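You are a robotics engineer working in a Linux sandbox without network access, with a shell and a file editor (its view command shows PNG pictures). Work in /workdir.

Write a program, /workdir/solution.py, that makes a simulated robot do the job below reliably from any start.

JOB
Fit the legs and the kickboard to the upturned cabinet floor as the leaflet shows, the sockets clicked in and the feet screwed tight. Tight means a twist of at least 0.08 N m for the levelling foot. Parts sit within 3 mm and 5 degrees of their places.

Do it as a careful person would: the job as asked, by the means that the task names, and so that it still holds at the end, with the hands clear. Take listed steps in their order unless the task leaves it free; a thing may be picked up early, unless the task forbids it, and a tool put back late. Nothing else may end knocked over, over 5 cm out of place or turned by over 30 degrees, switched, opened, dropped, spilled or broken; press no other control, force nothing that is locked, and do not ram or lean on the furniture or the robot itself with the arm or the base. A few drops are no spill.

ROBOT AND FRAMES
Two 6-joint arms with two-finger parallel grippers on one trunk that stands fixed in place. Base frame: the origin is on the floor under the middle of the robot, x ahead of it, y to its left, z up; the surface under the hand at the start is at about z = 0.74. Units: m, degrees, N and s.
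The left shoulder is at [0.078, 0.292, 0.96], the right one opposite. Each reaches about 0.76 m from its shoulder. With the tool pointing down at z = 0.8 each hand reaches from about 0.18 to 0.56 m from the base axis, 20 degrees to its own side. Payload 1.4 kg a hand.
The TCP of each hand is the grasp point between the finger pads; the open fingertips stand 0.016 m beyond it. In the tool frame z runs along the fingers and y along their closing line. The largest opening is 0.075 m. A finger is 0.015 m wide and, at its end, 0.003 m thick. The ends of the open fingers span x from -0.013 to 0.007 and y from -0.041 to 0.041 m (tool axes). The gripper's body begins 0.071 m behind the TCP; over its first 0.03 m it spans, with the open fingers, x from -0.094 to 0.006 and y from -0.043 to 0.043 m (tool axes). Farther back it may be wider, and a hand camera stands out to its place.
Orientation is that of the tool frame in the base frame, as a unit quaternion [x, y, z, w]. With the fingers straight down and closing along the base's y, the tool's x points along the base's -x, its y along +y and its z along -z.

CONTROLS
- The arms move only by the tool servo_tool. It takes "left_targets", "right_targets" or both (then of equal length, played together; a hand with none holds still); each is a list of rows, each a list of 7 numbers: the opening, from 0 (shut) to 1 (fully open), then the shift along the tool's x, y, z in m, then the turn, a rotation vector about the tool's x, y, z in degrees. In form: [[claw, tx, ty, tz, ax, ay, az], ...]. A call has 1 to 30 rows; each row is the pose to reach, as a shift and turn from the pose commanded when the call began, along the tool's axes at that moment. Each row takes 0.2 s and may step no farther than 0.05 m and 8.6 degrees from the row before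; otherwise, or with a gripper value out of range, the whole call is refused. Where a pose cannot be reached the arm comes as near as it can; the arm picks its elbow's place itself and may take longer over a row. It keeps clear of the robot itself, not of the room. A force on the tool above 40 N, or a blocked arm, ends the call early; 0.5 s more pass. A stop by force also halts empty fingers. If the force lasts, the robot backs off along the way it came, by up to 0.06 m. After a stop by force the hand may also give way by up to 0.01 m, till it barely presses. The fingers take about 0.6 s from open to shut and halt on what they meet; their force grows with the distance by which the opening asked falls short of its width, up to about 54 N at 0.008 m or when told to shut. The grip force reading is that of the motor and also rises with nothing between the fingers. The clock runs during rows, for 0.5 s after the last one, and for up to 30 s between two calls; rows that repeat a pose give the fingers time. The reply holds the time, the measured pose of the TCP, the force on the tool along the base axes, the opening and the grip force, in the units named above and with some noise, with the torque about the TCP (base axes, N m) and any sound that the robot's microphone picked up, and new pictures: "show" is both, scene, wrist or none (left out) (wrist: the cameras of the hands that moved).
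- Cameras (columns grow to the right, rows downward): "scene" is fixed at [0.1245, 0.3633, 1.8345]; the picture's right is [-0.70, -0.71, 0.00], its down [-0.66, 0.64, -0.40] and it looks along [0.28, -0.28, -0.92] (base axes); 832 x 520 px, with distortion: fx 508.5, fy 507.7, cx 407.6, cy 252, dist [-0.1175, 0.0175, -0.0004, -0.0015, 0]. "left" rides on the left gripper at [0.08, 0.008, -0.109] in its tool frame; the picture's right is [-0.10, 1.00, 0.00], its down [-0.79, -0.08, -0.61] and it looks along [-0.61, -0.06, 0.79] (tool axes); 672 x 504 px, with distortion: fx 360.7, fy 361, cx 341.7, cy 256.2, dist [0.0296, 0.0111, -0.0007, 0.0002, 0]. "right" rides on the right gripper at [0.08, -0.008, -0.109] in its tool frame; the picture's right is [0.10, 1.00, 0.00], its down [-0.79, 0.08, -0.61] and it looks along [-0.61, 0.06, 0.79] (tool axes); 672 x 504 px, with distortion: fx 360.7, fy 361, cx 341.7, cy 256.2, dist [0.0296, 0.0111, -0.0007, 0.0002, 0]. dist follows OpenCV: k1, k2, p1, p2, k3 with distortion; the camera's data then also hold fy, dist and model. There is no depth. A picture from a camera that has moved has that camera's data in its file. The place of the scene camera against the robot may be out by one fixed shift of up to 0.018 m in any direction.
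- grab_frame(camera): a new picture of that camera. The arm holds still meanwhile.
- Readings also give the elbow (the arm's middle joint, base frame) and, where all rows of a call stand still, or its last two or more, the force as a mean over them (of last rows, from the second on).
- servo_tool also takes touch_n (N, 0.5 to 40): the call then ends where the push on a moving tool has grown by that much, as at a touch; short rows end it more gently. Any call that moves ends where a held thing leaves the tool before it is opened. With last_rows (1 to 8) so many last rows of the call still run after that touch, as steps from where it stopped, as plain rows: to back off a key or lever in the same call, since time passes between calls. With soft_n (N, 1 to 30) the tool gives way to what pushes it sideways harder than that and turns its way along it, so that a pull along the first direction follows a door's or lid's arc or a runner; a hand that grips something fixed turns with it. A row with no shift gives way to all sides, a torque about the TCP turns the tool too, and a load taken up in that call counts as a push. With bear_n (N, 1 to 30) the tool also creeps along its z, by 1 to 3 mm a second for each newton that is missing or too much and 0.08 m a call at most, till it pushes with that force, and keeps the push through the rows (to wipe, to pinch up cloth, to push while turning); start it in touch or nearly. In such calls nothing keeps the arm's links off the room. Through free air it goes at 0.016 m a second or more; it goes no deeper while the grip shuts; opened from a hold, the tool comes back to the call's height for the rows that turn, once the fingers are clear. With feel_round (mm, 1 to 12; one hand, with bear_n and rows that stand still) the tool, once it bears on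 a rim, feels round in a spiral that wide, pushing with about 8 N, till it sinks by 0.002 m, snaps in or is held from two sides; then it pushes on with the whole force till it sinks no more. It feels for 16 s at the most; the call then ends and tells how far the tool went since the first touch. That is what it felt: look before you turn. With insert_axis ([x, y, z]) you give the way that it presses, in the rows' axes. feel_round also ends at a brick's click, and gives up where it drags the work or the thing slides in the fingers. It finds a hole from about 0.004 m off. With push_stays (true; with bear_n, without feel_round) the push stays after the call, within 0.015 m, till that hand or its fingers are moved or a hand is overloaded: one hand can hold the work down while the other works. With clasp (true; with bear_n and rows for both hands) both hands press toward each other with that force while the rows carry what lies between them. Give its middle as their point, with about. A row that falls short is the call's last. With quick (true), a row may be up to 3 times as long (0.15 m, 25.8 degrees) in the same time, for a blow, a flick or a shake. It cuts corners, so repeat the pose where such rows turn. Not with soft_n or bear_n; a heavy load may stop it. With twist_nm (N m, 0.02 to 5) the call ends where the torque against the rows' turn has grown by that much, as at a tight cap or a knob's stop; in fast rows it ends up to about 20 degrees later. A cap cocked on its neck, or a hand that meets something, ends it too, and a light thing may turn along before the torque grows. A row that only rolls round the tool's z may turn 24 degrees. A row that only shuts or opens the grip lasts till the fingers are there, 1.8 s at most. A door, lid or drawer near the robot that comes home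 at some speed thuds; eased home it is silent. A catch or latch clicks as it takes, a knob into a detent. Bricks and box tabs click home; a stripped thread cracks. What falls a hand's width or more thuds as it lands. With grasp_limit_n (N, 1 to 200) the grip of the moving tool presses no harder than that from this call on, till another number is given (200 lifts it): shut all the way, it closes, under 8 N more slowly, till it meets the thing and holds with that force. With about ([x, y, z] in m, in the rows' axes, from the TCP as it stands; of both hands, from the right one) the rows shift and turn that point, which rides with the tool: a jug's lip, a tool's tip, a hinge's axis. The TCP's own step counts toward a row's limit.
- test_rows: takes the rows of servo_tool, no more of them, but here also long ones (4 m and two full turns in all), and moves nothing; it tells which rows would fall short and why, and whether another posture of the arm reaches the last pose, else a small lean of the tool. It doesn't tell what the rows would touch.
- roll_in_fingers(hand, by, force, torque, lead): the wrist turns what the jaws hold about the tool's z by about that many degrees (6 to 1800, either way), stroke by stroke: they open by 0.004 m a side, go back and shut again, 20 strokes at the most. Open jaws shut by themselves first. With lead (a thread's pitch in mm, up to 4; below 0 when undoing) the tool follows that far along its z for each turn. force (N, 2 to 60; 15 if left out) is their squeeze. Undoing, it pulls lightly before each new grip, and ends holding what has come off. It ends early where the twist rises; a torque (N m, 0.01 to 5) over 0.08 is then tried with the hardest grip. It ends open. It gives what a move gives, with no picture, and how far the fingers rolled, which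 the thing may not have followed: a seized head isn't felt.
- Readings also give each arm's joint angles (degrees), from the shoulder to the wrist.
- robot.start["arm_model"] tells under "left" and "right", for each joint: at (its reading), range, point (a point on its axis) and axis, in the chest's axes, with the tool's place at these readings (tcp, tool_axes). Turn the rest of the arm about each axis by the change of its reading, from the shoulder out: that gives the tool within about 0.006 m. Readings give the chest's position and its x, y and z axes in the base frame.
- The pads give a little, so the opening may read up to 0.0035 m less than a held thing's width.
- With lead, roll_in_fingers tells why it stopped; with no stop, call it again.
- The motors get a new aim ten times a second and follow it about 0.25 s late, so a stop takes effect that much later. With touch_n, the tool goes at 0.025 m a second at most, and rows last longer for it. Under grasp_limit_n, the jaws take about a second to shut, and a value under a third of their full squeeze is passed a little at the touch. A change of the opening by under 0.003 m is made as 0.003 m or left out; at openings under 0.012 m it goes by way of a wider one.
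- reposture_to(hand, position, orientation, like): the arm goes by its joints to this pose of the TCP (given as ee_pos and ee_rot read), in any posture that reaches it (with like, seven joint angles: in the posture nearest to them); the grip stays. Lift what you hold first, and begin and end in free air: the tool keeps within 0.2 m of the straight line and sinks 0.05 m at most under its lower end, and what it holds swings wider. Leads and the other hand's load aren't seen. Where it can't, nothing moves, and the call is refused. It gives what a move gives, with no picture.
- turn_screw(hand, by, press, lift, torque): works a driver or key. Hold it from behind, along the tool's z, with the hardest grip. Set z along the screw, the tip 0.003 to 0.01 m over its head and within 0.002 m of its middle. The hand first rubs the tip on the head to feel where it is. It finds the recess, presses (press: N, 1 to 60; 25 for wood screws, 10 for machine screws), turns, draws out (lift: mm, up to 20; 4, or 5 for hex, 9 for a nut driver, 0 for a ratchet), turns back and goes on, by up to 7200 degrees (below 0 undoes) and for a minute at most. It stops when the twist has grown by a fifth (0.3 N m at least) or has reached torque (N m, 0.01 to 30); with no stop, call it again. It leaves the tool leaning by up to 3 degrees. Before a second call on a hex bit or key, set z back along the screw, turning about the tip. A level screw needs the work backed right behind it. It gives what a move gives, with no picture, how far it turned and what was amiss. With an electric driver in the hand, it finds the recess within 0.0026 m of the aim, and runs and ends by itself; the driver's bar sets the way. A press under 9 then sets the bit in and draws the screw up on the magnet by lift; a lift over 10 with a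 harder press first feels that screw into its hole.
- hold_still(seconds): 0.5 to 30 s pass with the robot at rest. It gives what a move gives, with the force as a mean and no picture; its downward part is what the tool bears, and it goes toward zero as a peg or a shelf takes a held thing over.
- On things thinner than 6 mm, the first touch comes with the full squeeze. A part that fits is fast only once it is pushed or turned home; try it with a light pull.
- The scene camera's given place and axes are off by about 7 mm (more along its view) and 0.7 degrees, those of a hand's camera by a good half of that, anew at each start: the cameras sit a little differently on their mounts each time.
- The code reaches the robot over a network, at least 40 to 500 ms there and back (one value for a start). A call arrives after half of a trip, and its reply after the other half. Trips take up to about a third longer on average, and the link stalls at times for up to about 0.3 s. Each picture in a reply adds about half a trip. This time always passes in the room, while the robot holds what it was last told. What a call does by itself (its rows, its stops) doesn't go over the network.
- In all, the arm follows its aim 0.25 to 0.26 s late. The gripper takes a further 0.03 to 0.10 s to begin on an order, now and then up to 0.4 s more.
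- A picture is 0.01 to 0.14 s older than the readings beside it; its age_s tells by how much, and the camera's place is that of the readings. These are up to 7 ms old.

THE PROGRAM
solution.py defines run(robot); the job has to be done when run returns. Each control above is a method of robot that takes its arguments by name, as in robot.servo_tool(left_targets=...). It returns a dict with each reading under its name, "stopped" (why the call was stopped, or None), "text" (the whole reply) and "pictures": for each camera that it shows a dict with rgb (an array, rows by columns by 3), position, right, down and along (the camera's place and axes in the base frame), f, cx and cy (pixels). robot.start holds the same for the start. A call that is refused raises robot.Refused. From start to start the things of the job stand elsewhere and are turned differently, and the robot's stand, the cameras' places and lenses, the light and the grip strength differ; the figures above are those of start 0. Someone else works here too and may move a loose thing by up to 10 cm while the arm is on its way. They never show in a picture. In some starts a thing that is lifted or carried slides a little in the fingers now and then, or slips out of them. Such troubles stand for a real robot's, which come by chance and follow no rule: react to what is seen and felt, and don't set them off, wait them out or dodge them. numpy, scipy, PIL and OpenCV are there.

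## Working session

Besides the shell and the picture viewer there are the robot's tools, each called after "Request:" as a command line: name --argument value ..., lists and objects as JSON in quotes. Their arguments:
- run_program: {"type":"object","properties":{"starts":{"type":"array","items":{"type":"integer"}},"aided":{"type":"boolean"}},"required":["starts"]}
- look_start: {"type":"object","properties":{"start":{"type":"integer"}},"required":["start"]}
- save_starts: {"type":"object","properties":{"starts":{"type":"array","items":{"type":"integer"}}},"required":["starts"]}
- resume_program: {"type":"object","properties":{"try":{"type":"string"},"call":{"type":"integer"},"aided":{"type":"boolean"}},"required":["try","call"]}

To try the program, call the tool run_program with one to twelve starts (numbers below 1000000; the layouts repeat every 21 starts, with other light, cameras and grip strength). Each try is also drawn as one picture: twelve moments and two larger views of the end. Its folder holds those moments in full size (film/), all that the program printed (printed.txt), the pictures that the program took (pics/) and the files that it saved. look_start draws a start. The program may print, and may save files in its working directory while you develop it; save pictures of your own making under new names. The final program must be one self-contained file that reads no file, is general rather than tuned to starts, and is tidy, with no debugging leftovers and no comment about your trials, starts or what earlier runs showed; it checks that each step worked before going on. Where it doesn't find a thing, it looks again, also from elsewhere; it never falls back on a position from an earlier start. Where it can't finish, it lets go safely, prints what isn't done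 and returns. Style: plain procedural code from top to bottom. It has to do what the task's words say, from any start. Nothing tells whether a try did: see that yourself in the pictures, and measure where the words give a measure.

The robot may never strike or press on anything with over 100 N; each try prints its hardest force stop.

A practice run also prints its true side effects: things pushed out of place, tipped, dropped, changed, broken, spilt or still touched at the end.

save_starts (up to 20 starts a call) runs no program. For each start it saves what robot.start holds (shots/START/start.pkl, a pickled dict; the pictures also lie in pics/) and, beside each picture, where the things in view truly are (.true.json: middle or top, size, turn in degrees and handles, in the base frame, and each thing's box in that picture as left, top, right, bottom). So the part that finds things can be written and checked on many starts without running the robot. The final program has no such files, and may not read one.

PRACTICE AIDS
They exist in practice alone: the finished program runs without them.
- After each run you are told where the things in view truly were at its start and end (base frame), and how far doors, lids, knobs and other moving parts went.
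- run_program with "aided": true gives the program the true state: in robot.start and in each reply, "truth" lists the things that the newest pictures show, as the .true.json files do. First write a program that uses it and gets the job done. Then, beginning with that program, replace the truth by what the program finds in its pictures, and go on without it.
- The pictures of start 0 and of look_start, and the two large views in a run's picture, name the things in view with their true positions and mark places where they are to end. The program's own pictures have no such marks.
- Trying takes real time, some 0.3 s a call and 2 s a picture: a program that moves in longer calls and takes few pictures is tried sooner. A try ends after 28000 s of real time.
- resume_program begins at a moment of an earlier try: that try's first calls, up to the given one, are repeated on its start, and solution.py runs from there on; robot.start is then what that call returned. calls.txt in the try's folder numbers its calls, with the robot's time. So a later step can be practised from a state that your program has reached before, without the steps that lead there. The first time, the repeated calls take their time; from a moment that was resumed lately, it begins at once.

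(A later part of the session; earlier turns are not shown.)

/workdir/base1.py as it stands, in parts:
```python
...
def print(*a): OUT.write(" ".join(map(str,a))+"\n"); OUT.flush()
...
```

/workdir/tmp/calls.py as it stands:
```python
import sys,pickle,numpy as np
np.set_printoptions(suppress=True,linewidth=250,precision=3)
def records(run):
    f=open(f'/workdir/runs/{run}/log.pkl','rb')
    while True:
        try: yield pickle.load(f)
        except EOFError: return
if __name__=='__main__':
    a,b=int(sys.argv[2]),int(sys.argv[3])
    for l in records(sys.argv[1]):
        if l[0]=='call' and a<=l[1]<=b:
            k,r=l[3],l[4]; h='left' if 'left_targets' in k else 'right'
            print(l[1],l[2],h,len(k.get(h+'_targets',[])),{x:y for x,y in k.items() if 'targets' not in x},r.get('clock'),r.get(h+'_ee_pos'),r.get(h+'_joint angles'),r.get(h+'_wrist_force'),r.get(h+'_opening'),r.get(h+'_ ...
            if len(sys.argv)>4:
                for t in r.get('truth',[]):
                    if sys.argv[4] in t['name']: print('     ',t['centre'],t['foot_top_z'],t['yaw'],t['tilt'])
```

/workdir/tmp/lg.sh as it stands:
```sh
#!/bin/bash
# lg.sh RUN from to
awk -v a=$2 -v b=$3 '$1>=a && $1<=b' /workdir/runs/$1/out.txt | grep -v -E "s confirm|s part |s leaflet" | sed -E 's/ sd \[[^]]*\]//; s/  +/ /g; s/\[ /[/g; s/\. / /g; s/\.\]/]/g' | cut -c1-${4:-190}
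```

```bash
cd /workdir/tmp; python3 calls.py 048_start86 439 452 | cut -c1-200; python3 calls.py 048_start86 499 505 | cut -c1-200;  bash lg.sh 048_start86 439 505 900 | grep "resync\|!" | sed -n '1,8p;$p'; cd ..; cat sheet.py | head -20; python3 sheet.py 048_start86 '0[45][045][1245]_*' 5
```

```text
439 servo_tool right 6 {'show': 'wrist'} 951.5 [0.4856, 0.0228, 0.9305] [38.0, 45.2, 0.0, 54.7, 51.8, 92.7, 0.5] [-7.4, -6.5, -3.3] 0.0732 0.1
440 servo_tool right 24 {} 957.6 [0.2689, -0.4662, 1.2773] [-37.4, -24.9, 0.0, 74.8, 60.7, 91.5, -1.3] [3.4, 1.4, 4.3] 0.0732 0.0
441 reposture_to right 0 {'hand': 'left', 'position': [0.2803093292942319, 0.4464633920618494, 1.3127947536899391], 'orientation': [-0.23305446734906426, 0.7473857015339751, 0.17723721439932313, 0.596
442 servo_tool left 26 {'show': 'wrist'} 964.3 [0.4811, 0.0174, 0.9541] [33.4, 53.4, 0.0, 32.2, 75.7, 88.9, 1.4] [-9.5, 6.0, -3.4] 0.0747 0.3
443 reposture_to right 0 {'hand': 'left', 'position': [0.48228101029330156, 0.016307437419179387, 0.9566473176173774], 'orientation': [0.272128368512081, 0.9475353634777325, -0.05986734740047314, 0.15
444 servo_tool left 6 {} 967.0 [0.482, 0.0177, 0.9026] [33.6, 54.3, 0.0, 42.3, 67.7, 89.8, 1.1] [1.5, -1.0, 1.2] 0.0747 0.1
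445 servo_tool left 21 {'show': 'wrist'} 971.8 [0.4941, 0.0105, 0.9084] [32.7, 58.8, 0.0, 32.2, 80.0, 101.6, 78.3] [1.8, -1.6, 1.1] 0.0747 0.0
446 servo_tool left 9 {'grasp_limit_n': 15} 974.4 [0.4971, 0.0097, 0.9107] [32.7, 58.8, 0.0, 31.7, 79.6, 101.6, 78.3] [6.3, -4.8, 5.8] 0.0541 15.7
447 servo_tool left 15 {'twist_nm': 0.15} 979.2 [0.4921, 0.0004, 0.9119] [33.0, 62.9, 0.0, 23.9, 75.9, 83.8, -2.7] [4.4, -2.8, 7.1] 0.0541 15.6
448 servo_tool left 16 {'twist_nm': 0.15} 981.4 [0.4947, -0.0129, 0.9006] [34.3, 63.3, 0.0, 25.8, 74.8, 75.6, -41.4] [7.1, -4.5, 2.4] 0.0534 10.8
449 servo_tool left 4 {} 983.0 [0.4989, -0.0143, 0.9039] [34.3, 62.7, 0.0, 26.4, 73.3, 76.1, -39.6] [6.5, -4.6, 1.1] 0.075 0.1
450 servo_tool left 16 {} 986.8 [0.4863, 0.0115, 0.9205] [33.1, 53.8, 0.0, 39.2, 71.5, 97.4, 43.5] [-8.9, 6.5, -3.2] 0.075 0.0
451 servo_tool left 11 {'show': 'wrist'} 989.6 [0.4934, 0.0071, 0.9194] [32.9, 57.3, 0.0, 32.7, 80.0, 101.1, 80.9] [-3.1, 0.7, -0.5] 0.075 0.0
452 reposture_to right 0 {'hand': 'left', 'position': [0.49486154993710957, 0.005924593098714881, 0.9220079750086384], 'orientation': [-0.41238485538138026, 0.9013497176192844, -0.024710662595953215, 
499 servo_tool left 14 {'show': 'wrist'} 1094.9 [0.2992, -0.0076, 0.9773] [60.1, 20.4, 0.0, 82.0, 73.6, 123.0, 96.4] [-2.9, 7.7, -2.5] 0.075 0.0
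500 reposture_to right 0 {'hand': 'left', 'position': [0.3001104386258615, -0.00957040562483823, 0.979610570117961], 'orientation': [-0.3105493138999054, 0.906589828715419, 0.019434385362596483, 0.285
501 servo_tool left 22 {'show': 'wrist'} 1105.9 [0.4811, 0.0157, 0.9535] [33.6, 53.8, 0.0, 31.7, 75.7, 89.0, 0.9] [-9.6, 4.8, -3.1] 0.075 0.1
502 reposture_to right 0 {'hand': 'left', 'position': [0.48234256018980853, 0.014555819230792452, 0.9559921201336], 'orientation': [0.27820080268566333, 0.9456687629352857, -0.059088073747310746, 0.15
503 servo_tool left 8 {} 1109.2 [0.4906, 0.0008, 0.9089] [34.6, 59.4, 0.0, 31.5, 71.4, 89.8, 1.4] [-8.0, 7.2, -1.6] 0.075 0.1
504 servo_tool left 20 {'show': 'wrist'} 1113.8 [0.5196, -0.0103, 0.9147] [33.4, 62.3, 0.0, 25.3, 76.5, 102.4, 77.7] [-6.6, 5.9, -2.3] 0.075 0.1
505 reposture_to right 0 {'hand': 'left', 'position': [0.5196781214665755, -0.010597614014137061, 0.9168943496961819], 'orientation': [-0.38651119507442105, 0.9049353910380581, -0.0582169823038713, 0.
441 958s resync l [0.4 -0.4 0.4 0.8 1 0.5] [0 -0 0 -0.1 -0.1 -0 ]
443 964s resync l [0.2 2 -1.2 1.6 -0.5 -0.7] [-0.1 0 -0.2 0.1 0.1 0.1]
448 979s ! servo_tool {'stopped': 'stopped in row 9 (left hand): the force on the tool passed its limit at 40 N (the readings are from after the stop); the commanded pose is now the measured one', 'stopped in row 9 (left hand)': 'the force on the tool passed its limit at 40 N (the readings are from after the stop); the commanded pose is now the measured one'}
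452 990s resync l [-0.4 2.4 0.4 2.1 1.2 -1.9] [0 -0.2 0.4 -0.3 -0 0 ]
454 997s resync r [-0.1 -0.1 0.3 1.9 -1.1 -1 ] [0 0 0 -0.1 0.1 0 ]
456 1001s resync r [-0.3 0.8 1.5 1.6 -1.4 0.6] [0.2 -0 -0 0 0.3 -0.1]
459 1009s resync r [0.4 0.1 1.3 -0.9 0.6 -1.3] [0 -0 -0 0 -0 0.1]
461 1012s resync r [-0.5 0.7 -0.7 1.7 0.7 -1.7] [0.1 0 0 -0.1 -0 0.1]
505 1114s resync l [0 3.5 -4 11.4 -0.1 1.3] [-0 1.4 0.9 0.5 0.2 0.1]
import sys,glob,cv2,numpy as np
# sheet.py RUN pattern [cols] [size]
fs=sorted(sum([glob.glob(f'/workdir/{sys.argv[1]}/fits/*{p}*') for p in sys.argv[2].split(',')],[])); w=int(sys.argv[3]) if len(sys.argv)>3 else 5; z=int(sys.argv[4]) if len(sys.argv)>4 else 300
ims=[cv2.resize(cv2.imread(f),(z,z),interpolation=cv2.INTER_AREA) for f in fs]
while len(ims)%w: ims.append(ims[0]*0)
cv2.imwrite('/workdir/tmp/a.png',np.vstack([np.hstack(ims[i:i+w]) for i in range(0,len(ims),w)])); print(len(fs))Traceback (most recent call last):
  File "/workdir/sheet.py", line 6, in <module>
    cv2.imwrite('/workdir/tmp/a.png',np.vstack([np.hstack(ims[i:i+w]) for i in range(0,len(ims),w)])); print(len(fs))
                                     ~~~~~~~~~^^^^^^^^^^^^^^^^^^^^^^^^^^^^^^^^^^^^^^^^^^^^^^^^^^^^^^
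    return _nx.concatenate(arrs, 0, dtype=dtype, casting=casting)
           ~~~~~~~~~~~~~~~^^^^^^^^^^^^^^^^^^^^^^^^^^^^^^^^^^^^^^^
ValueError: need at least one array to concatenate
```

```bash
cd /workdir; python3 sheet.py runs/048_start86 '0442_,0445_,0451_170,0451_174,0501_177,0504_184' 3 400; cd tmp; bash lg.sh 048_start86 1240 1322 200 | grep -v "resync\|confirm\| part " | head -70
```

```text
6
1247 3007s WORLD floor[410, 152, 748] block[550, -158, 761] board[605, 155, 802] stand[605, 155, 755] leaflet[835, -40, 872] foot[366, -86, 772] foot[424, -287, 772] foot[671, -235, 771] leg[800, -246
1247 3007s STATE step
1247 3007s STROKE left 27 40
1250 3036s fit m foot 0.37 64 d [-2.8 0.4 -0.7 5.5 1 0.6] at [483.6 30.4 837.6] 87.8 5.5
1250 3036s fit m foot 0.81 141 d [-11.2 4.3 1 9.7 2.2 0.5] at [481.2 34.3 839.3] 87.8 9.9
1250 3036s foot height 13
1253 3043s fit m foot 0.26 57 d [-0.7 0.3 1.6 1.7 -0.3 -0.8] at [480.5 34.6 839.9] 87.0 1.7
1253 3043s fit m foot 0.68 147 d [-5.5 -1.9 1.2 9.1 2.3 -1.8] at [481.7 32.5 839.5] 86.0 9.4
1253 3043s fit m foot 0.25 51 d [5 3.5 0.3 1.6 2 16.9] at [489.3 43 838.6] 104.7 2.5
1253 3043s fit m foot 0.22 48 d [-4.9 -8.1 3.2 0.1 -1.2 -4.6] at [473.3 31.4 841.5] 83.2 1.2
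1253 3043s fit m foot 0.36 94 d [-11.3 -13.8 5.3 5.2 0.8 14 ] at [464 20.5 843.6] 101.8 5.2
1253 3043s fit m foot 0.68 148 d [3.1 2.7 1.3 8.6 2.6 -2.6] at [481.3 31.8 839.6] 85.2 9.0
1253 3043s fit m foot 0.41 88 d [-5 -2.1 2.4 5.9 2.7 -2.5] at [479.2 27 840.7] 85.3 6.5
1253 3043s foot height 13.24
1254 3045s shut l tcp [479.3 26.5 901.2] lag [0.2 0.7 -0.1 0.2 0.3 0.3] F [1.4 -1.3 1.4] T [0.03, 0.07, -0.03] o 53.2 12.2
1256 3055s turned l tcp [477.6 35.8 899.4] err [-8.1 -0.4 -0 -0.4 2.9 1.3] lag [-0.4 1.8 -2.2 0.1 0.2 -2.2] F [-12 3.5 0.1] T [-0.03, 0.15, 0.11] o 53 11.4
1259 3064s fit m foot 0.73 167 d [-1 2.9 1.8 5.8 1.9 -3.9] at [480.8 35.4 838.4] 82.0 6.1
1259 3064s foot height 12.09
1260 3066s shut l tcp [479.2 24.9 898.5] lag [0.2 0.6 0.2 -0.2 0.3 0.3] F [-1 1.6 0.4] T [0.02, 0.14, -0.02] o 53.4 12.7
1262 3074s turned l tcp [477 39.2 897.1] err [-11.3 0.3 0.3 -0.1 3.9 1.1] lag [-0.4 1.5 -1.5 -1.1 0.4 -2 ] F [-11.8 3.6 0.4] T [0.01, 0.21, 0.07] o 53 11.1
1265 3083s fit m foot 0.70 155 d [-0.7 0.7 -0.4 5.6 1.6 -4.9] at [480.1 36 836.2] 77.1 5.8
1265 3083s foot height 9.91
1266 3085s shut l tcp [477.9 27.7 899.6] lag [0.2 0.8 -0.3 0.2 0.3 0.3] F [-3.4 4.8 -0.9] T [-0.01, 0.0, -0.02] o 53.4 12.5
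1268 3095s turned l tcp [476.5 40.5 898.3] err [-9.4 0.5 0.5 0.2 3.2 1 ] lag [-0.5 1.4 -1.1 -1 -0.1 -1.8] F [-11.9 3.3 0.1] T [0.06, 0.12, 0.09] o 53 11.5
1271 3104s fit m foot 0.68 151 d [-0.2 -0.2 0 5.3 1.5 -9.2] at [479.9 35.8 834.5] 67.9 5.5
1271 3104s fit m foot 0.71 160 d [-6.4 0.4 0.1 5.7 1.9 -10 ] at [479.7 36.4 834.6] 67.1 6.0
1271 3104s foot height 8.27
1272 3106s shut l tcp [477.2 29.2 897.6] lag [0.2 0.8 -0.4 0.2 0.3 0.3] F [-3.8 5.4 -0.9] T [-0.06, 0.03, 0.0] o 53.4 12.5
1274 3114s turned l tcp [476.6 41.7 895.9] err [-8 1.1 0.1 0.3 2.7 1.2] lag [-0.4 1.9 -2.1 -0.1 -0.4 -2.2] F [-12.9 3.3 -0.1] T [0.05, 0.11, 0.08] o 53 11.2
1277 3123s fit m foot 0.68 149 d [0.1 0.2 -0.2 5.4 1.7 -7.1] at [479.8 36.6 832.6] 60.0 5.7
1277 3123s fit m foot 0.67 149 d [-5.7 0.5 -0.3 5.7 1.6 -7.5] at [480 36.9 832.6] 59.6 5.9
1277 3123s fit m foot 0.69 151 d [-2.6 -4.6 -0.3 6 0 22.9] at [480.1 37 832.5] 90.0 5.9
1277 3123s fit m foot 0.33 81 d [-9.8 -12.8 2.8 3.5 1.5 9.7] at [466.9 28.8 835.6] 76.8 3.8
1277 3123s fit m foot 0.67 148 d [6.3 0.6 -0.3 5.7 1.6 -7.1] at [480 37 832.6] 60.0 6.0
1277 3123s fit m foot 0.67 148 d [3.3 5.8 -0.3 5.7 1.6 -7.1] at [480 37 832.6] 60.0 5.9
1277 3123s fit m foot 0.67 148 d [-2.7 5.7 -0.3 5.7 1.6 -7.5] at [480 36.9 832.6] 59.6 5.9
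1277 3123s foot height 6.24
1278 3125s shut l tcp [476.5 29.8 895 ] lag [0.2 0.8 -0.7 0.3 0.3 0.4] F [-1.9 2.6 -0.2] T [-0.02, 0.04, 0.0] o 53.2 12.4
1279 3128s turned l tcp [474.1 34.1 895.9] err [-0.7 1.6 1.2 0.6 0.2 -0.1] lag [-0.4 -1.6 0.9 -1.8 -1.3 -0.3] F [5.3 -6.2 2 ] T [0.15, 0.08, 0.13] o 53.2 12.1
1280 3130s turned l tcp [474.3 38 895.6] err [0 2.4 1.1 0.4 0.2 0.6] lag [-0.3 -1.5 0.9 -2 -1.5 -0.9] F [3.6 -4.7 0.5] T [0.12, 0.09, 0.11] o 53.2 12.2
1281 3131s turned l tcp [476.1 38.5 894.9] err [1.4 0.5 0.7 0.1 -0 0.7] lag [-0.4 -1.7 1 -1.5 -1.5 -1.1] F [5.5 -5.5 1.5] T [0.14, 0.1, 0.1] o 53.2 11.7
1282 3133s turned l tcp [476.3 39.3 893.6] err [0.3 -0.8 -0.5 -0.5 0.3 0.5] lag [-0.4 1.3 -1.5 1.2 -0.9 -1.3] F [-6.4 3.8 0.3] T [-0.01, -0.02, 0.11] o 53.2 12.2
1283 3134s turned l tcp [475.4 40.7 893.4] err [-2.4 -0.9 -0.4 -0.5 0.8 0.7] lag [-0.5 1.5 -1.7 0.9 -0.8 -1.7] F [-7.5 2.5 -1 ] T [-0.01, 0.0, 0.13] o 53.2 11.5
1284 3135s turned l tcp [475.6 42.7 893.2] err [-4.3 0.1 -0.4 -0.5 1.5 0.7] lag [-0.4 1.7 -1.8 0.6 -0.4 -1.8] F [-8.2 2.9 0.6] T [0.04, 0.01, 0.07] o 53.2 11.9
1285 3137s turned l tcp [476 43.8 893 ] err [-6.3 0.9 -0.4 0.1 2.1 0.8] lag [-0.4 1.7 -1.6 -0.1 -0.6 -1.8] F [-11 2.9 -0.3] T [0.07, 0.04, 0.09] o 53.2 11.3
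1286 3138s turned l tcp [477.8 44 893.1] err [-6.9 1.5 -0.1 0.2 2.4 1.3] lag [-0.3 2 -2.3 0.3 -0.4 -2.2] F [-12.3 3 0.2] T [0.16, 0.12, 0.08] o 53.2 11.5
1289 3147s fit m foot 0.71 163 d [-0.2 0.4 0.2 5.6 1.3 -5.3] at [479.9 37.4 831 ] 84.8 5.7
1289 3147s foot height 4.74
1290 3149s shut l tcp [479.3 29.4 893.5] lag [0.2 0.8 -0.7 0.4 0.3 0.4] F [1.8 -1.3 1.2] T [0.0, 0.07, -0.03] o 53.6 12.5
1291 3152s turned l tcp [476.5 33 894 ] err [-1.4 1.5 0.7 0.4 0.1 0.1] lag [-0.5 -1.4 0.5 -1.6 -1.3 -0.6] F [4.8 -6.9 1.1] T [0.13, 0.11, 0.11] o 53.6 12.3
1292 3153s turned l tcp [477.3 35.4 893.5] err [-0.2 1.3 0.5 0.2 0 0.5] lag [-0.4 -1.5 0.7 -1.5 -1.5 -0.9] F [4.6 -5.4 0.4] T [0.12, 0.1, 0.13] o 53.6 12
1293 3155s turned l tcp [477.8 35.6 893.1] err [-0.2 -0.4 0.3 -0.1 0.3 0.4] lag [-0.5 -1.6 0.9 -1.6 -1.2 -1.1] F [5.1 -4.8 0.9] T [0.07, 0.15, 0.1] o 53.6 12.1
1294 3156s turned l tcp [477.1 36.5 892 ] err [-1.8 -1.1 -0.6 -1 0.7 0.2] lag [-0.3 1.5 -1.8 1.2 -0.2 -1.3] F [-7.1 2.7 -0.1] T [-0.04, 0.03, 0.11] o 53.6 12.2
1295 3158s turned l tcp [476 37.9 891.8] err [-4.4 -1 -0.6 -0.5 1.4 0.5] lag [-0.5 1.6 -1.6 0.4 -0.5 -1.8] F [-6.5 3.2 0.1] T [-0.05, 0.04, 0.13] o 53.6 12.3
1296 3159s turned l tcp [475.5 38.5 891.2] err [-6.7 -1.2 -1 -0.4 2.3 0.8] lag [-0.5 1.5 -1.5 0 -0.3 -2.2] F [-9.4 3 -0.1] T [0.01, 0.08, 0.11] o 53.6 12.4
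1297 3160s turned l tcp [475.1 40.1 891.4] err [-9.1 0.3 -0.6 0.3 3 1.2] lag [-0.6 1.6 -1.5 -0.5 -0.5 -2.6] F [-10.8 3.3 0.3] T [0.09, 0.07, 0.1] o 53.6 11.6
1298 3162s turned l tcp [476.1 42.1 892.2] err [-9.9 2.7 0.4 0.4 3.3 1.3] lag [-0.3 1.9 -2.1 -0.6 -0.2 -2.1] F [-12 3.7 0.2] T [0.08, 0.13, 0.1] o 53.6 11.8
1301 3171s fit m foot 0.73 165 d [-0.8 -0.1 -0 5.4 1.6 -5.5] at [479.2 37.3 829.3] 79.2 5.6
1301 3171s foot height 2.99
1302 3173s shut l tcp [476.7 31 892.3] lag [0.2 0.8 -0.7 0.2 0.3 0.3] F [-1.9 2.6 -0.3] T [-0.05, -0.03, -0.02] o 53.4 13.8
1303 3176s turned l tcp [474 35.2 893.3] err [-1.3 2 1.2 0.4 0.5 0.2] lag [-0.4 -1.6 1 -2.3 -1.1 -0.7] F [4.7 -6.8 1.8] T [0.15, 0.15, 0.22] o 53.4 14
1304 3176s ! servo_tool {'stopped': 'stopped in row 5 (left hand): the torque grew by the amount asked; the commanded pose is now the measured one', 'stopped in row 5 (left hand)': 'the torque grew by
1304 3177s turned l tcp [475.2 39.1 892 ] err [0.3 3.3 0.2 -0.8 0.2 4.5] lag [0 0 0 0 0 0] F [-0.1 1 0.2] T [0.06, 0.04, 0.06] o 53.6 14.6
1306 3181s twist l tcp [476.5 40.9 892.5] err [1.2 0.8 0.7 0 0.2 2.6] lag [-0.6 -2.2 2.1 -3.1 -2.5 -3.1] F [4.6 -6.5 1.5] T [0.21, 0.17, 0.47] o 53.6 56.9
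1309 3185s fit m foot 0.71 146 d [0.6 5.2 2.4 4 1.2 -10.4] at [479.8 42.5 831.3] 68.9 4.2
1309 3185s foot height 4.96
1309 3185s fit floor holes 0.93 43 d [3.8 0.2 0.5 -0.1 -0 0.5] at [483.9 47.5 756.5] -80.3 0.1
1309 3185s lean [4.76 -1.02]
1315 3196s pressed l tcp [475.1 49.4 910.3] err [1.5 0.3 4.1 0.1 -0.3 0.3] lag [0.2 1.5 0.8 -0.5 0.6 0.3] F [0.6 0.8 3.1] T [0.03, 0.09, -0.08] o 0 44
1316 3197s pressed l tcp [476.4 47.4 908.4] err [2.8 -1.6 2.2 -0.3 -0.8 -0.1] lag [0.2 2.4 1.3 1.5 -1 -0.4] F [0 -0.1 6 ] T [0.06, 0.15, 0.09] o 0 44.5
```

View /workdir/tmp/a.png

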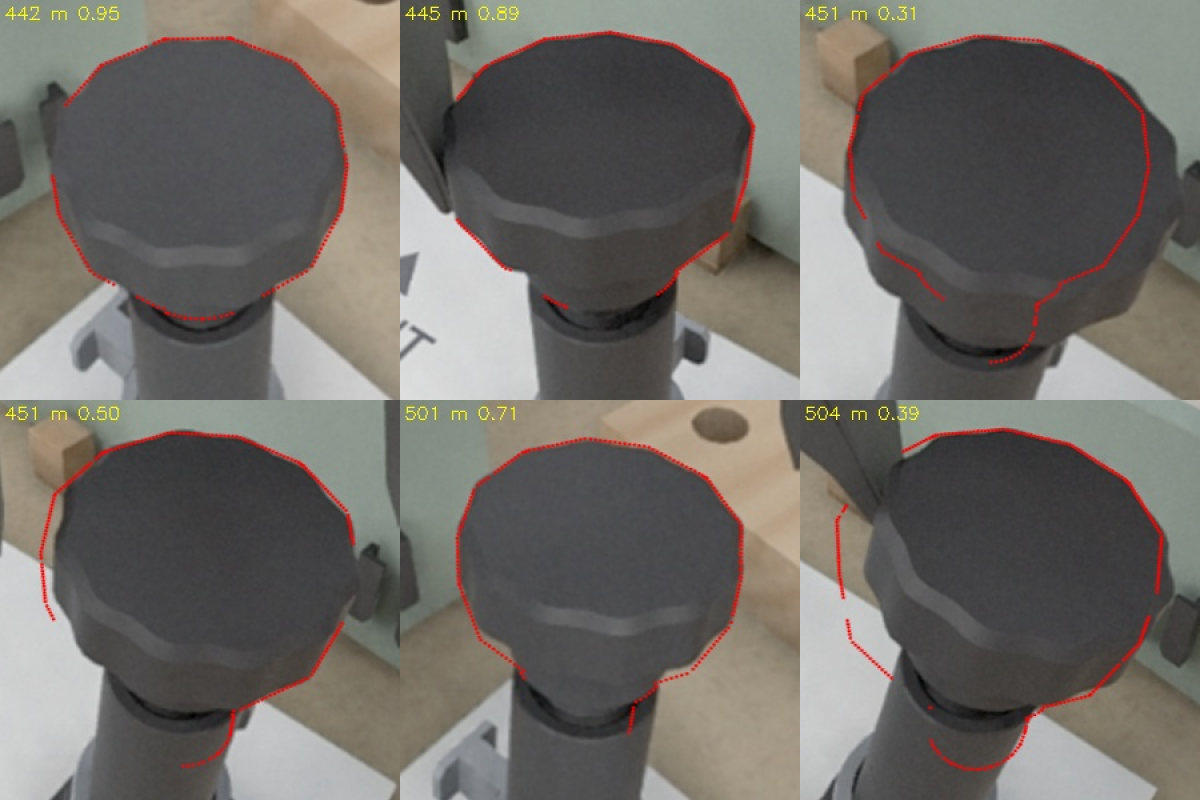

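```bash
cd /workdir/tmp; export OMP_NUM_THREADS=1 OPENBLAS_NUM_THREADS=1; cat > s1.py <<'E'
import re,glob,sys,numpy as np
from calls import records
rows=[]
for d in sorted(sum([glob.glob('/workdir/runs/'+p) for p in sys.argv[1:]],[])):
    run=d.split('/')[-1]; t=open(d+'/out.txt').read()
    C={l[1]:l for l in records(run) if l[0]=='call'}
    for seg in t.split(' STATE')[1:]:
        m=re.search(r'(?m)^(\d+) \S+ STROKE (\w+) (\d+) (\S+)',seg)
        if not m: continue
        h=m[2]; ns=[int(x) for x in re.findall(r'(?m)^(\d+) \S+ turned ',seg)]
        if not ns: continue
        cs=[C[n] for n in range(ns[0]-2,ns[-1]+1)]
        J=np.array([c[4][h+'_joint angles'] for c in cs if h+'_joint angles' in c[4]]); F=np.array([c[4][h+'_wrist_force'] for c in cs if 'twist_nm' in c[3]])
        E=np.array([[float(x) for x in e.split()[:3]] for e in re.findall(r'turned .*? err \[(.*?)\]',seg)])
        ln=re.search(r'lean \[(.*?)\]',seg); ln=np.hypot(*map(float,ln[1].split())) if ln else -1
        rows.append((J[:,3].min(),'%s %s %s n%s p%s J3 %.0f-%.0f J4max %.0f F %.0f err %.0f lean %.1f strokes %d'%(run,m[1],h[0],m[3],m[4],J[:,3].min(),J[:,3].max(),J[:,4].max(),np.linalg.norm(F,axis=1).max(),np.linalg.norm(E,axis=1).max(),ln,seg.count(' shut '))))
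rows.sort(); print(len(rows))
for r in rows[:45]: print(r[1])
print('..'); 
for r in rows[45::8]: print(r[1])
E
python3 s1.py '040_*' '045_*' '048_*'
```

```text
127
045_start69 452 r n23 p24 J3 20-62 J4max 88 F 14 err 8 lean 2.2 strokes 9
045_start67 400 r n21 p28 J3 20-61 J4max 82 F 14 err 10 lean 4.0 strokes 9
048_start97 511 r n21 p24 J3 21-59 J4max 83 F 14 err 8 lean 1.5 strokes 10
045_start76 606 r n21 p24 J3 22-58 J4max 84 F 14 err 8 lean 4.5 strokes 9
045_start70 448 r n21 p20 J3 24-54 J4max 81 F 14 err 7 lean 3.0 strokes 10
048_start86 439 l n27 p12 J3 24-32 J4max 80 F 9 err 18 lean -1.0 strokes 1
048_start91 491 r n23 p24 J3 25-64 J4max 81 F 14 err 4 lean 3.4 strokes 9
040_start49 362 r n21 p20 J3 28-52 J4max 79 F 14 err 10 lean -1.0 strokes 10
048_start87 587 r n27 p12 J3 29-46 J4max 86 F 15 err 4 lean 2.2 strokes 7
040_start45 446 r n27 p16 J3 36-57 J4max 84 F 14 err 5 lean -1.0 strokes 7
040_start44 348 l n27 p12 J3 36-48 J4max 80 F 13 err 7 lean -1.0 strokes 7
045_start73 511 l n27 p4 J3 38-56 J4max 80 F 14 err 2 lean 1.7 strokes 7
048_start104 485 l n27 p8 J3 38-47 J4max 81 F 14 err 4 lean 0.9 strokes 7
045_start80 465 l n27 p12 J3 38-54 J4max 82 F 15 err 5 lean 1.4 strokes 7
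048_start86 1247 l n27 p40 J3 40-99 J4max 79 F 14 err 11 lean 4.9 strokes 7
048_start91 597 l n27 p4 J3 40-58 J4max 79 F 13 err 4 lean 1.4 strokes 7
045_start70 560 l n27 p4 J3 41-58 J4max 80 F 13 err 4 lean 2.4 strokes 7
040_start62 488 l n27 p8 J3 41-51 J4max 77 F 12 err 9 lean -1.0 strokes 8
040_start49 464 l n27 p4 J3 41-58 J4max 79 F 11 err 10 lean -1.0 strokes 7
045_start68 614 r n27 p0 J3 44-66 J4max 77 F 14 err 3 lean 1.9 strokes 7
040_start62 570 r n27 p8 J3 44-53 J4max 76 F 13 err 7 lean -1.0 strokes 8
048_start85 584 r n27 p8 J3 44-56 J4max 81 F 13 err 4 lean 4.3 strokes 7
040_start43 394 r n27 p8 J3 45-53 J4max 80 F 13 err 9 lean -1.0 strokes 8
048_start102 470 l n27 p8 J3 46-58 J4max 76 F 14 err 6 lean 4.0 strokes 8
048_start104 575 r n27 p8 J3 46-58 J4max 75 F 12 err 6 lean 1.4 strokes 8
040_start60 425 l n27 p8 J3 46-54 J4max 76 F 13 err 8 lean -1.0 strokes 8
045_start80 566 r n27 p0 J3 46-67 J4max 79 F 12 err 3 lean 2.3 strokes 7
048_start97 624 l n27 p0 J3 48-69 J4max 83 F 13 err 3 lean 4.0 strokes 8
045_start76 723 l n27 p0 J3 49-71 J4max 82 F 13 err 2 lean 3.0 strokes 7
048_start93 411 l n27 p0 J3 49-69 J4max 79 F 13 err 3 lean 3.6 strokes 8
040_start51 336 l n27 p0 J3 49-68 J4max 78 F 13 err 9 lean -1.0 strokes 8
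048_start103 381 r n27 p8 J3 50-59 J4max 77 F 13 err 4 lean 1.7 strokes 8
048_start103 475 l n27 p0 J3 51-71 J4max 78 F 12 err 4 lean 1.3 strokes 7
040_start45 545 l n27 p0 J3 51-70 J4max 78 F 13 err 9 lean -1.0 strokes 8
045_start67 507 l n27 p4 J3 52-64 J4max 73 F 13 err 3 lean 4.5 strokes 8
045_start67 607 r n27 p0 J3 52-70 J4max 80 F 11 err 4 lean 4.3 strokes 8
048_start87 492 l n27 p0 J3 52-72 J4max 77 F 13 err 4 lean 3.1 strokes 8
045_start71 425 r n27 p0 J3 55-73 J4max 76 F 11 err 4 lean 2.1 strokes 7
045_start78 613 l n27 p0 J3 56-73 J4max 76 F 11 err 3 lean 1.8 strokes 7
045_start76 809 r n27 p0 J3 57-74 J4max 77 F 11 err 5 lean 3.7 strokes 8
048_start97 720 r n27 p0 J3 58-74 J4max 77 F 11 err 5 lean 2.3 strokes 7
045_start79 543 r n27 p0 J3 60-77 J4max 75 F 11 err 4 lean 2.2 strokes 7
048_start96 514 r n27 p0 J3 60-76 J4max 72 F 12 err 4 lean 2.0 strokes 7
040_start54 409 r n27 p0 J3 60-77 J4max 72 F 11 err 6 lean -1.0 strokes 7
045_start77 429 r n27 p0 J3 61-78 J4max 79 F 10 err 4 lean 2.0 strokes 7
..
048_start91 686 r n27 p0 J3 61-78 J4max 73 F 10 err 3 lean 1.8 strokes 7
040_start44 500 l n27 p0 J3 66-81 J4max 69 F 9 err 10 lean -1.0 strokes 8
040_start44 422 l n27 p0 J3 73-87 J4max 66 F 10 err 12 lean -1.0 strokes 8
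048_start102 659 l n27 p0 J3 77-91 J4max 66 F 10 err 5 lean 1.7 strokes 7
045_start73 683 l n27 p0 J3 81-94 J4max 66 F 9 err 3 lean 1.1 strokes 7
045_start70 732 l n27 p0 J3 89-101 J4max 65 F 9 err 3 lean 2.8 strokes 8
045_start67 718 l n27 p0 J3 95-105 J4max 60 F 8 err 3 lean 1.7 strokes 7
040_start45 623 l n27 p0 J3 99-109 J4max 60 F 7 err 19 lean -1.0 strokes 9
045_start69 740 l n27 p0 J3 105-115 J4max 58 F 7 err 3 lean 2.8 strokes 7
045_start74 515 r n27 p0 J3 112-121 J4max 55 F 7 err 5 lean 2.8 strokes 7
040_start42 507 l n27 p0 J3 120-127 J4max 58 F 6 err 3 lean -1.0 strokes 7
```

```bash
cd /workdir/tmp; bash lg.sh 048_start95 536 560 220 | grep -v "resync\|confirm\| part "; grep WORLD ../runs/048_start95/out.txt | cut -c1-420 | sed -n '1p;5,9p'; python3 calls.py 048_start95 537 553 | cut -c1-170
```

```text
536 1254s open r tcp [380.2 -128.8 804.3] lag [0.1 0.8 0.2 -0.4 0.4 0.3] F [1 -0.1 1.6] T [0.0, 0.05, 0.02] o 61.8 0.1
537 1256s fit floor holes 0.88 355 d [-0.1 -1.1 -0.2 0 -0.7 -0.3] at [386.5 -130.1 755.8] -89.4 0.7
537 1256s fit m clip 0.85 133 d [-1.8 0.1 2.6 -0 0.3 -0.8] at [384.4 -130 786.4] -90.2 0.4
537 1256s seated? clip [-0.1 -1.7 2.7 -0.3 -0 0 ] -0.79
537 1256s STATE step
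537 1256s PLAN foot [288 -403 773] tilt 0 right seat None slant 10 pad [0 0 52] [-25 10 137 24 90 1] to [359 -50 756] tilt 0
538 1269s fit m foot 0.99 119 d [0.9 -0.8 -0.1 -0 -0.1 -0 ] at [288.5 -403.7 740.7] 12.1 0.1
541 1274s fit m foot 0.97 142 d [0.8 0.7 0.1 -0 -0.1 0.4] at [289.3 -403 740.8] 12.6 0.1
541 1274s poised 28 r tcp [282.4 -401.7 828.1] err [-1.6 -1.2 -0.1 0.1 0.1 -0 ] lag [0.6 1.2 0.6 -1 1 0.9] F [-0.7 -1.1 3.1] T [0.09, 0.04, 0.11] o 72.9 0
542 1276s fit m foot 0.95 162 d [0.4 0 -0.2 -0 -0 0.4] at [289.8 -403 740.6] 12.9 0.2
542 1276s at grasp r tcp [286.2 -401.8 799.9] err [-0.3 -0.2 -0.2 0.2 0.1 0.1] lag [0.6 0.9 0.8 -1.1 0.7 1 ] F [-0.4 -1.2 3 ] T [0.03, 0.05, 0.06] o 72.9 0
543 1278s shut r tcp [286.5 -401.9 799.8] lag [0.2 0.6 0.2 -0.4 0.5 0.5] F [-0.3 -0.8 2.6] T [0.06, 0.04, 0.05] o 52.5 61.2
544 1280s lifted r tcp [287.8 -401.7 832.8] err [1.3 0.1 -2 0.3 0.4 -0 ] lag [0.2 -1.8 -0.9 1.1 0.5 0.3] F [0.4 -0.5 -4.4] T [0.03, -0.11, 0.08] o 52.5 60.1
545 1280s ! servo_tool {'stopped': 'stopped in row 9 (right hand): the held thing left the tool; the commanded pose is now the measured one', 'heard': 'thud, thud', 'stopped in row 9 (right hand)': 'the held thing left t
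545 1284s TROUBLE the right arm was stopped: stopped in row 9 (right hand): the held thing left the tool; the commanded pose is now the measured one
546 1284s ! servo_tool {'heard': 'thud'}
95 210s WORLD floor[332, -16, 748] block[428, -292, 762] board[507, 14, 802] stand[508, 14, 755] leaflet[725, -290, 872] clip[247, -265, 747] leg[436, 304, 787] leg[590, 260, 788] leg[340, 423, 787] socket[295, 315, 758] foot[562, -306, 773] foot[289, -403, 772] socket[439, 404, 758] socket[582, 368, 758] foot[369, -417, 772] socket[233, 464, 758] leg[579, 47, 788] clip[202, -353, 747] foot[202, -91, 772]
395 935s WORLD floor[332, -16, 748] block[428, -292, 762] board[507, 15, 804] stand[508, 14, 755] leaflet[725, -290, 872] clip[246, -263, 748] leg[436, 304, 787] leg[592, 261, 787] leg[340, 422, 787] foot[562, -307, 771] foot[288, -403, 773] foot[367, -417, 772] socket[233, 462, 758] leg[579, 46, 788] clip[201, -352, 748] foot[202, -90, 773]
585 1379s WORLD floor[331, -15, 748] block[428, -292, 762] board[506, 14, 805] stand[508, 14, 755] leaflet[725, -290, 872] foot[562, -306, 772] foot[369, -417, 770] clip[202, -355, 748] foot[202, -90, 772]
615 1476s WORLD floor[331, -15, 748] block[428, -292, 762] board[506, 14, 805] stand[508, 14, 755] leaflet[725, -290, 872] foot[562, -306, 772] foot[369, -417, 770] clip[202, -355, 748] foot[202, -90, 772]
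647 1582s WORLD floor[331, -15, 748] block[428, -292, 762] board[506, 14, 805] stand[508, 14, 755] leaflet[725, -290, 872] foot[562, -306, 772] foot[369, -417, 770] clip[202, -355, 748] foot[202, -90, 772]
920 2278s WORLD floor[332, -16, 748] block[428, -292, 762] board[507, 14, 803] stand[508, 14, 755] leaflet[725, -290, 872] foot[202, -91, 772]
537 servo_tool right 6 {'show': 'wrist'} 1255.7 [0.3906, -0.11, 0.8506] [25.2, 34.7, 0.0, 89.1, 53.7, 87.0, 31.1] [1.3, 2.2, -3.1] 0.0618 0.1
538 servo_tool right 20 {'show': 'wrist'} 1269.4 [0.3056, -0.4025, 0.8604] [-24.0, 1.3, 0.0, 130.9, 33.1, 88.3, 1.6] [0.2, 1.3, 3.2] 0.0729 0.1
539 reposture_to right 0 {'hand': 'right', 'position': [0.30693048637474996, -0.40339626283676283, 0.8611857433481478], 'orientation': [0.21841928730227364, 0.96713573734
540 servo_tool right 4 {} 1271.9 [0.3017, -0.4, 0.8429] [-24.9, 3.9, 0.0, 132.8, 30.2, 86.3, 0.3] [-0.4, 2.3, 3.4] 0.0729 0.1
541 servo_tool right 7 {'show': 'wrist'} 1273.9 [0.3016, -0.3982, 0.8306] [-23.6, 5.5, 0.0, 134.3, 27.2, 88.1, 1.5] [-1.1, -0.9, 2.6] 0.0729 0.0
542 servo_tool right 8 {'show': 'wrist'} 1276.3 [0.3048, -0.3979, 0.8021] [-23.3, 10.8, 0.0, 136.4, 19.9, 88.0, 1.7] [-0.5, -1.7, 2.6] 0.0729 0.0
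543 servo_tool right 6 {'grasp_limit_n': 200} 1278.3 [0.305, -0.398, 0.8021] [-23.3, 10.8, 0.0, 136.4, 19.8, 88.0, 1.7] [-0.8, 0.4, 2.6] 0.0525 61.2
544 servo_tool right 6 {} 1280.2 [0.3065, -0.3978, 0.8352] [-23.3, 6.2, 0.0, 132.1, 29.3, 88.0, 1.8] [0.4, -0.5, -4.4] 0.0525 60.1
545 servo_tool right 24 {'show': 'wrist'} 1283.5 [0.391, -0.3129, 0.9557] [-3.8, 9.7, 0.0, 98.9, 57.5, 87.2, 1.3] [-0.3, -0.2, 0.7] 0.0 35.6
546 servo_tool right 4 {} 1285.3 [0.391, -0.3127, 0.9557] [-3.8, 9.7, 0.0, 98.9, 57.5, 87.2, 1.3] [-0.1, 0.2, -1.3] 0.0456 0.0
547 servo_tool right 5 {} 1287.0 [0.3922, -0.3132, 0.996] [-3.8, 9.9, 0.0, 89.4, 66.7, 87.2, 1.3] [-5.7, 1.3, -2.4] 0.0456 0.0
548 reposture_to right 0 {'hand': 'right', 'position': [0.39339624061265355, -0.3130727837926419, 0.996848074335499], 'orientation': [0.042309359339064156, 0.991191336227
549 servo_tool right 17 {'show': 'wrist'} 1292.0 [0.3735, -0.2512, 1.0328] [2.8, -1.7, 0.0, 95.1, 69.0, 65.2, -65.0] [4.5, -0.9, 3.6] 0.075 0.1
550 reposture_to right 0 {'hand': 'right', 'position': [0.3745098885496168, -0.2510167032357625, 1.033871028248095], 'orientation': [-0.5648860397343156, 0.78325076575104
551 servo_tool right 13 {'show': 'wrist'} 1296.2 [0.328, -0.4191, 0.9901] [-31.2, -6.4, 0.0, 109.2, 58.8, 66.2, -48.5] [4.6, -2.8, 2.5] 0.075 0.2
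552 reposture_to right 0 {'hand': 'right', 'position': [0.3290105429643226, -0.4195727528739286, 0.9911969327190451], 'orientation': [-0.1774422896865666, 0.9498895750979
553 servo_tool right 8 {'show': 'wrist'} 1299.6 [0.2499, -0.4901, 0.963] [-45.6, -4.3, 0.0, 111.4, 67.4, 74.5, -80.8] [0.8, 0.2, 2.4] 0.075 0.0
```

View /workdir/runs/048_start95/film.png

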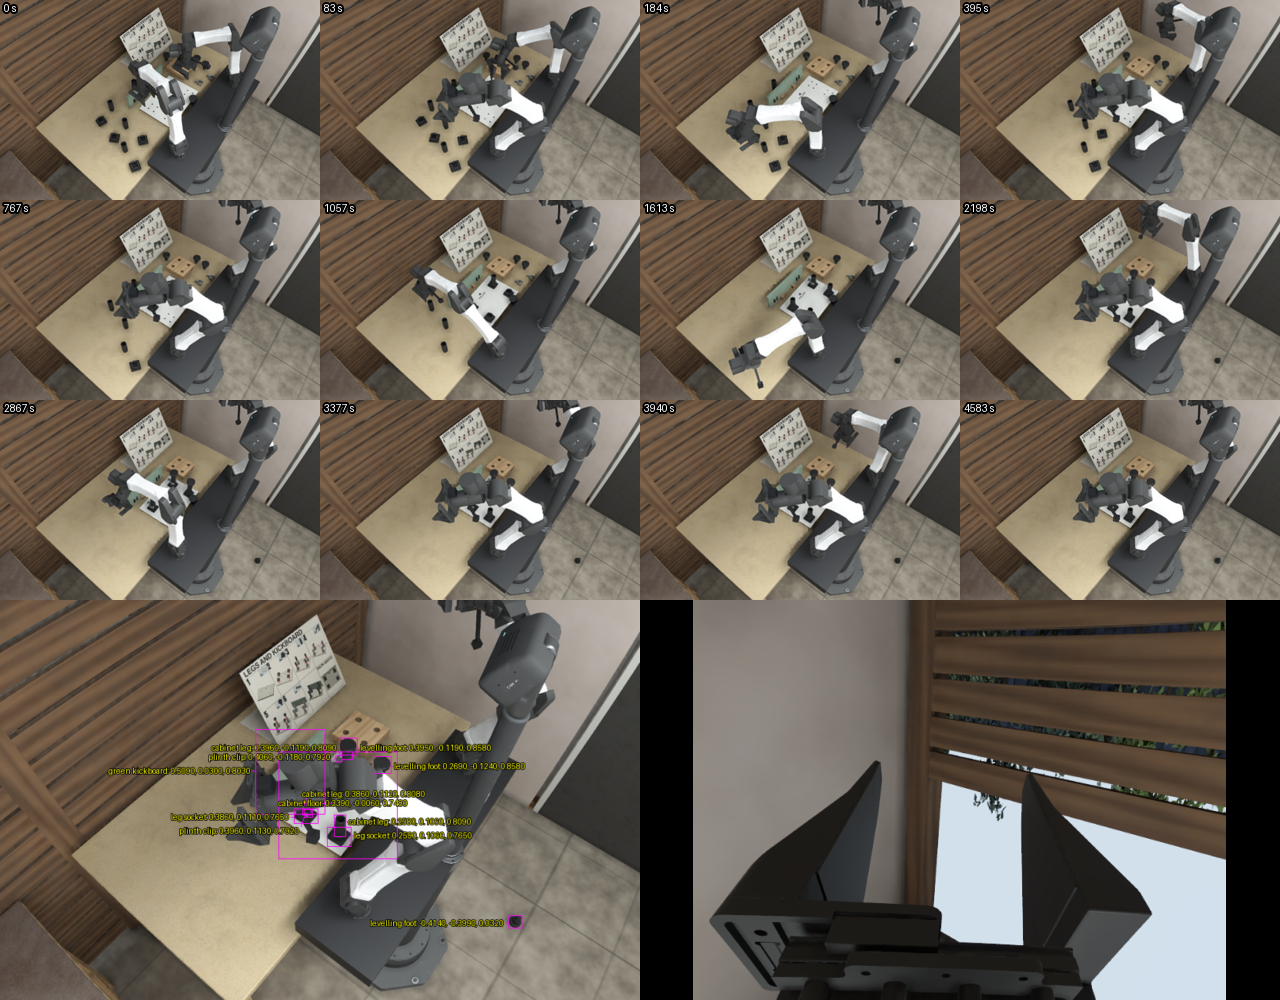

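```bash
cd /workdir/tmp; export OMP_NUM_THREADS=1 OPENBLAS_NUM_THREADS=1; cat > s2.py <<'E'
import re,glob,sys,numpy as np
from calls import records
for d in sorted(sum([glob.glob('/workdir/runs/'+p) for p in sys.argv[1:]],[])):
    run=d.split('/')[-1]; t=open(d+'/out.txt').read()
    if 'left the tool' not in t: continue
    C={l[1]:l for l in records(run) if l[0]=='call'}
    for seg in t.split(' STATE')[1:]:
        m=re.search(r'(?m)^(\d+) \S+ ! .*?row (\d+) \((\w+) hand\): the held thing left',seg)
        if not m: continue
        n=int(m[1]); h=m[3]; p=re.search(r'PLAN (\w+) \[(.*?)\]',seg); sh=re.search(r'(?m)^(\d+) \S+ shut',seg)
        a=np.array(C[int(sh[1])][4][h+'_ee_pos']); b=np.array(C[n][4][h+'_ee_pos'])
        print(run,n,p[1],p[2],'calls after shut',n-int(sh[1]),'row',m[2],'of',len(C[n][3][h+'_targets']),'rise %.0f'%((b-a)[2]*1000),'level %.0f'%(np.hypot(*(b-a)[:2])*1000),'t %.1f'%(C[n][4]['clock']-C[int(sh[1])][4]['clock']),re.findall(r"'heard': '(.*?)'",seg))
E
python3 s2.py '03[1-4]_*' '040_*' '045_*' '048_*'; python3 sm.py 048_start84 048_start85 048_start91 048_start103 048_start104 | grep -B0 "==\|TROUBLE\|board\|!\|cpu" | cut -c1-200
```

```text
031_start12 862 foot  620. -128.  773. calls after shut 2 row 6 of 12 rise 193 level 6 t 6.0 []
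032_start0 512 foot  207. -191.  772. calls after shut 1 row 6 of 6 rise 35 level 2 t 2.4 []
033_start11 940 leg 339.  18. 775. calls after shut 3 row 16 of 22 rise 114 level 33 t 15.9 []
== 048_start84
--
120 302s socket(349,311) l>3 s10 p28 TROUBLE a socket isn't where it was
--
212 523s socket(295,374) l>1 s10 p28 gra1 hov8 lan4 pus12 TROUBLE the socket doesn't go into its place
400 850s socket(396,81) l>1 s10 p28 gra1 hov10 lan4 pus12 TROUBLE the socket doesn't go into its place
--
1154 2531s board(514,29) l>0 s15 p103 gra2 sli6
1197 2613s cpu 336 s
== 048_start85
--
129 347s socket(648,279) l>3 s27 p38 gra1 TROUBLE the fingers missed the socket
--
726 1886s board(564,136) l>N s15 p103 gra1
--
868 2241s board(509,420) l>0 s12 p103 gra1 sli6
910 2338s cpu 190 s
== 048_start91
--
197 478s socket(490,322) l>0 s10 p28 TROUBLE a socket isn't where it was
--
825 2073s board(659,70) l>0 s45 p105 gra1 TROUBLE the board sticks in its stand
898 2234s board(662,68) l>0 s45 p105 gra1 sli6
975 2383s cpu 197 s
== 048_start103
--
629 1543s foot(668,-341) r>0 s35 p54 TROUBLE a foot isn't where it was
744 1865s board(612,43) l>N s57 p105 gra2
--
895 2249s board(551,341) l>0 s33 p105 gra1 sli6
942 2341s cpu 230 s
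== 048_start104
--
195 458s board(601,29) l>N s48 p105 gra1
--
825 1956s board(590,343) l>0 s10 p102 gra3 sli7 TROUBLE the left arm was stopped: out of reach
937 2187s cpu 180 sTraceback (most recent call last):
  File "/workdir/tmp/s2.py", line 12, in <module>
    print(run,n,p[1],p[2],'calls after shut',n-int(sh[1]),'row',m[2],'of',len(C[n][3][h+'_targets']),'rise %.0f'%((b-a)[2]*1000),'level %.0f'%(np.hypot(*(b-a)[:2])*1000),'t %.1f'%(C[n][4]['clock']-C[int(sh[1])][4]['clock']),re.findall(r"'heard': '(.*?)'",seg))
                ~^^^
TypeError: 'NoneType' object is not subscriptable
```

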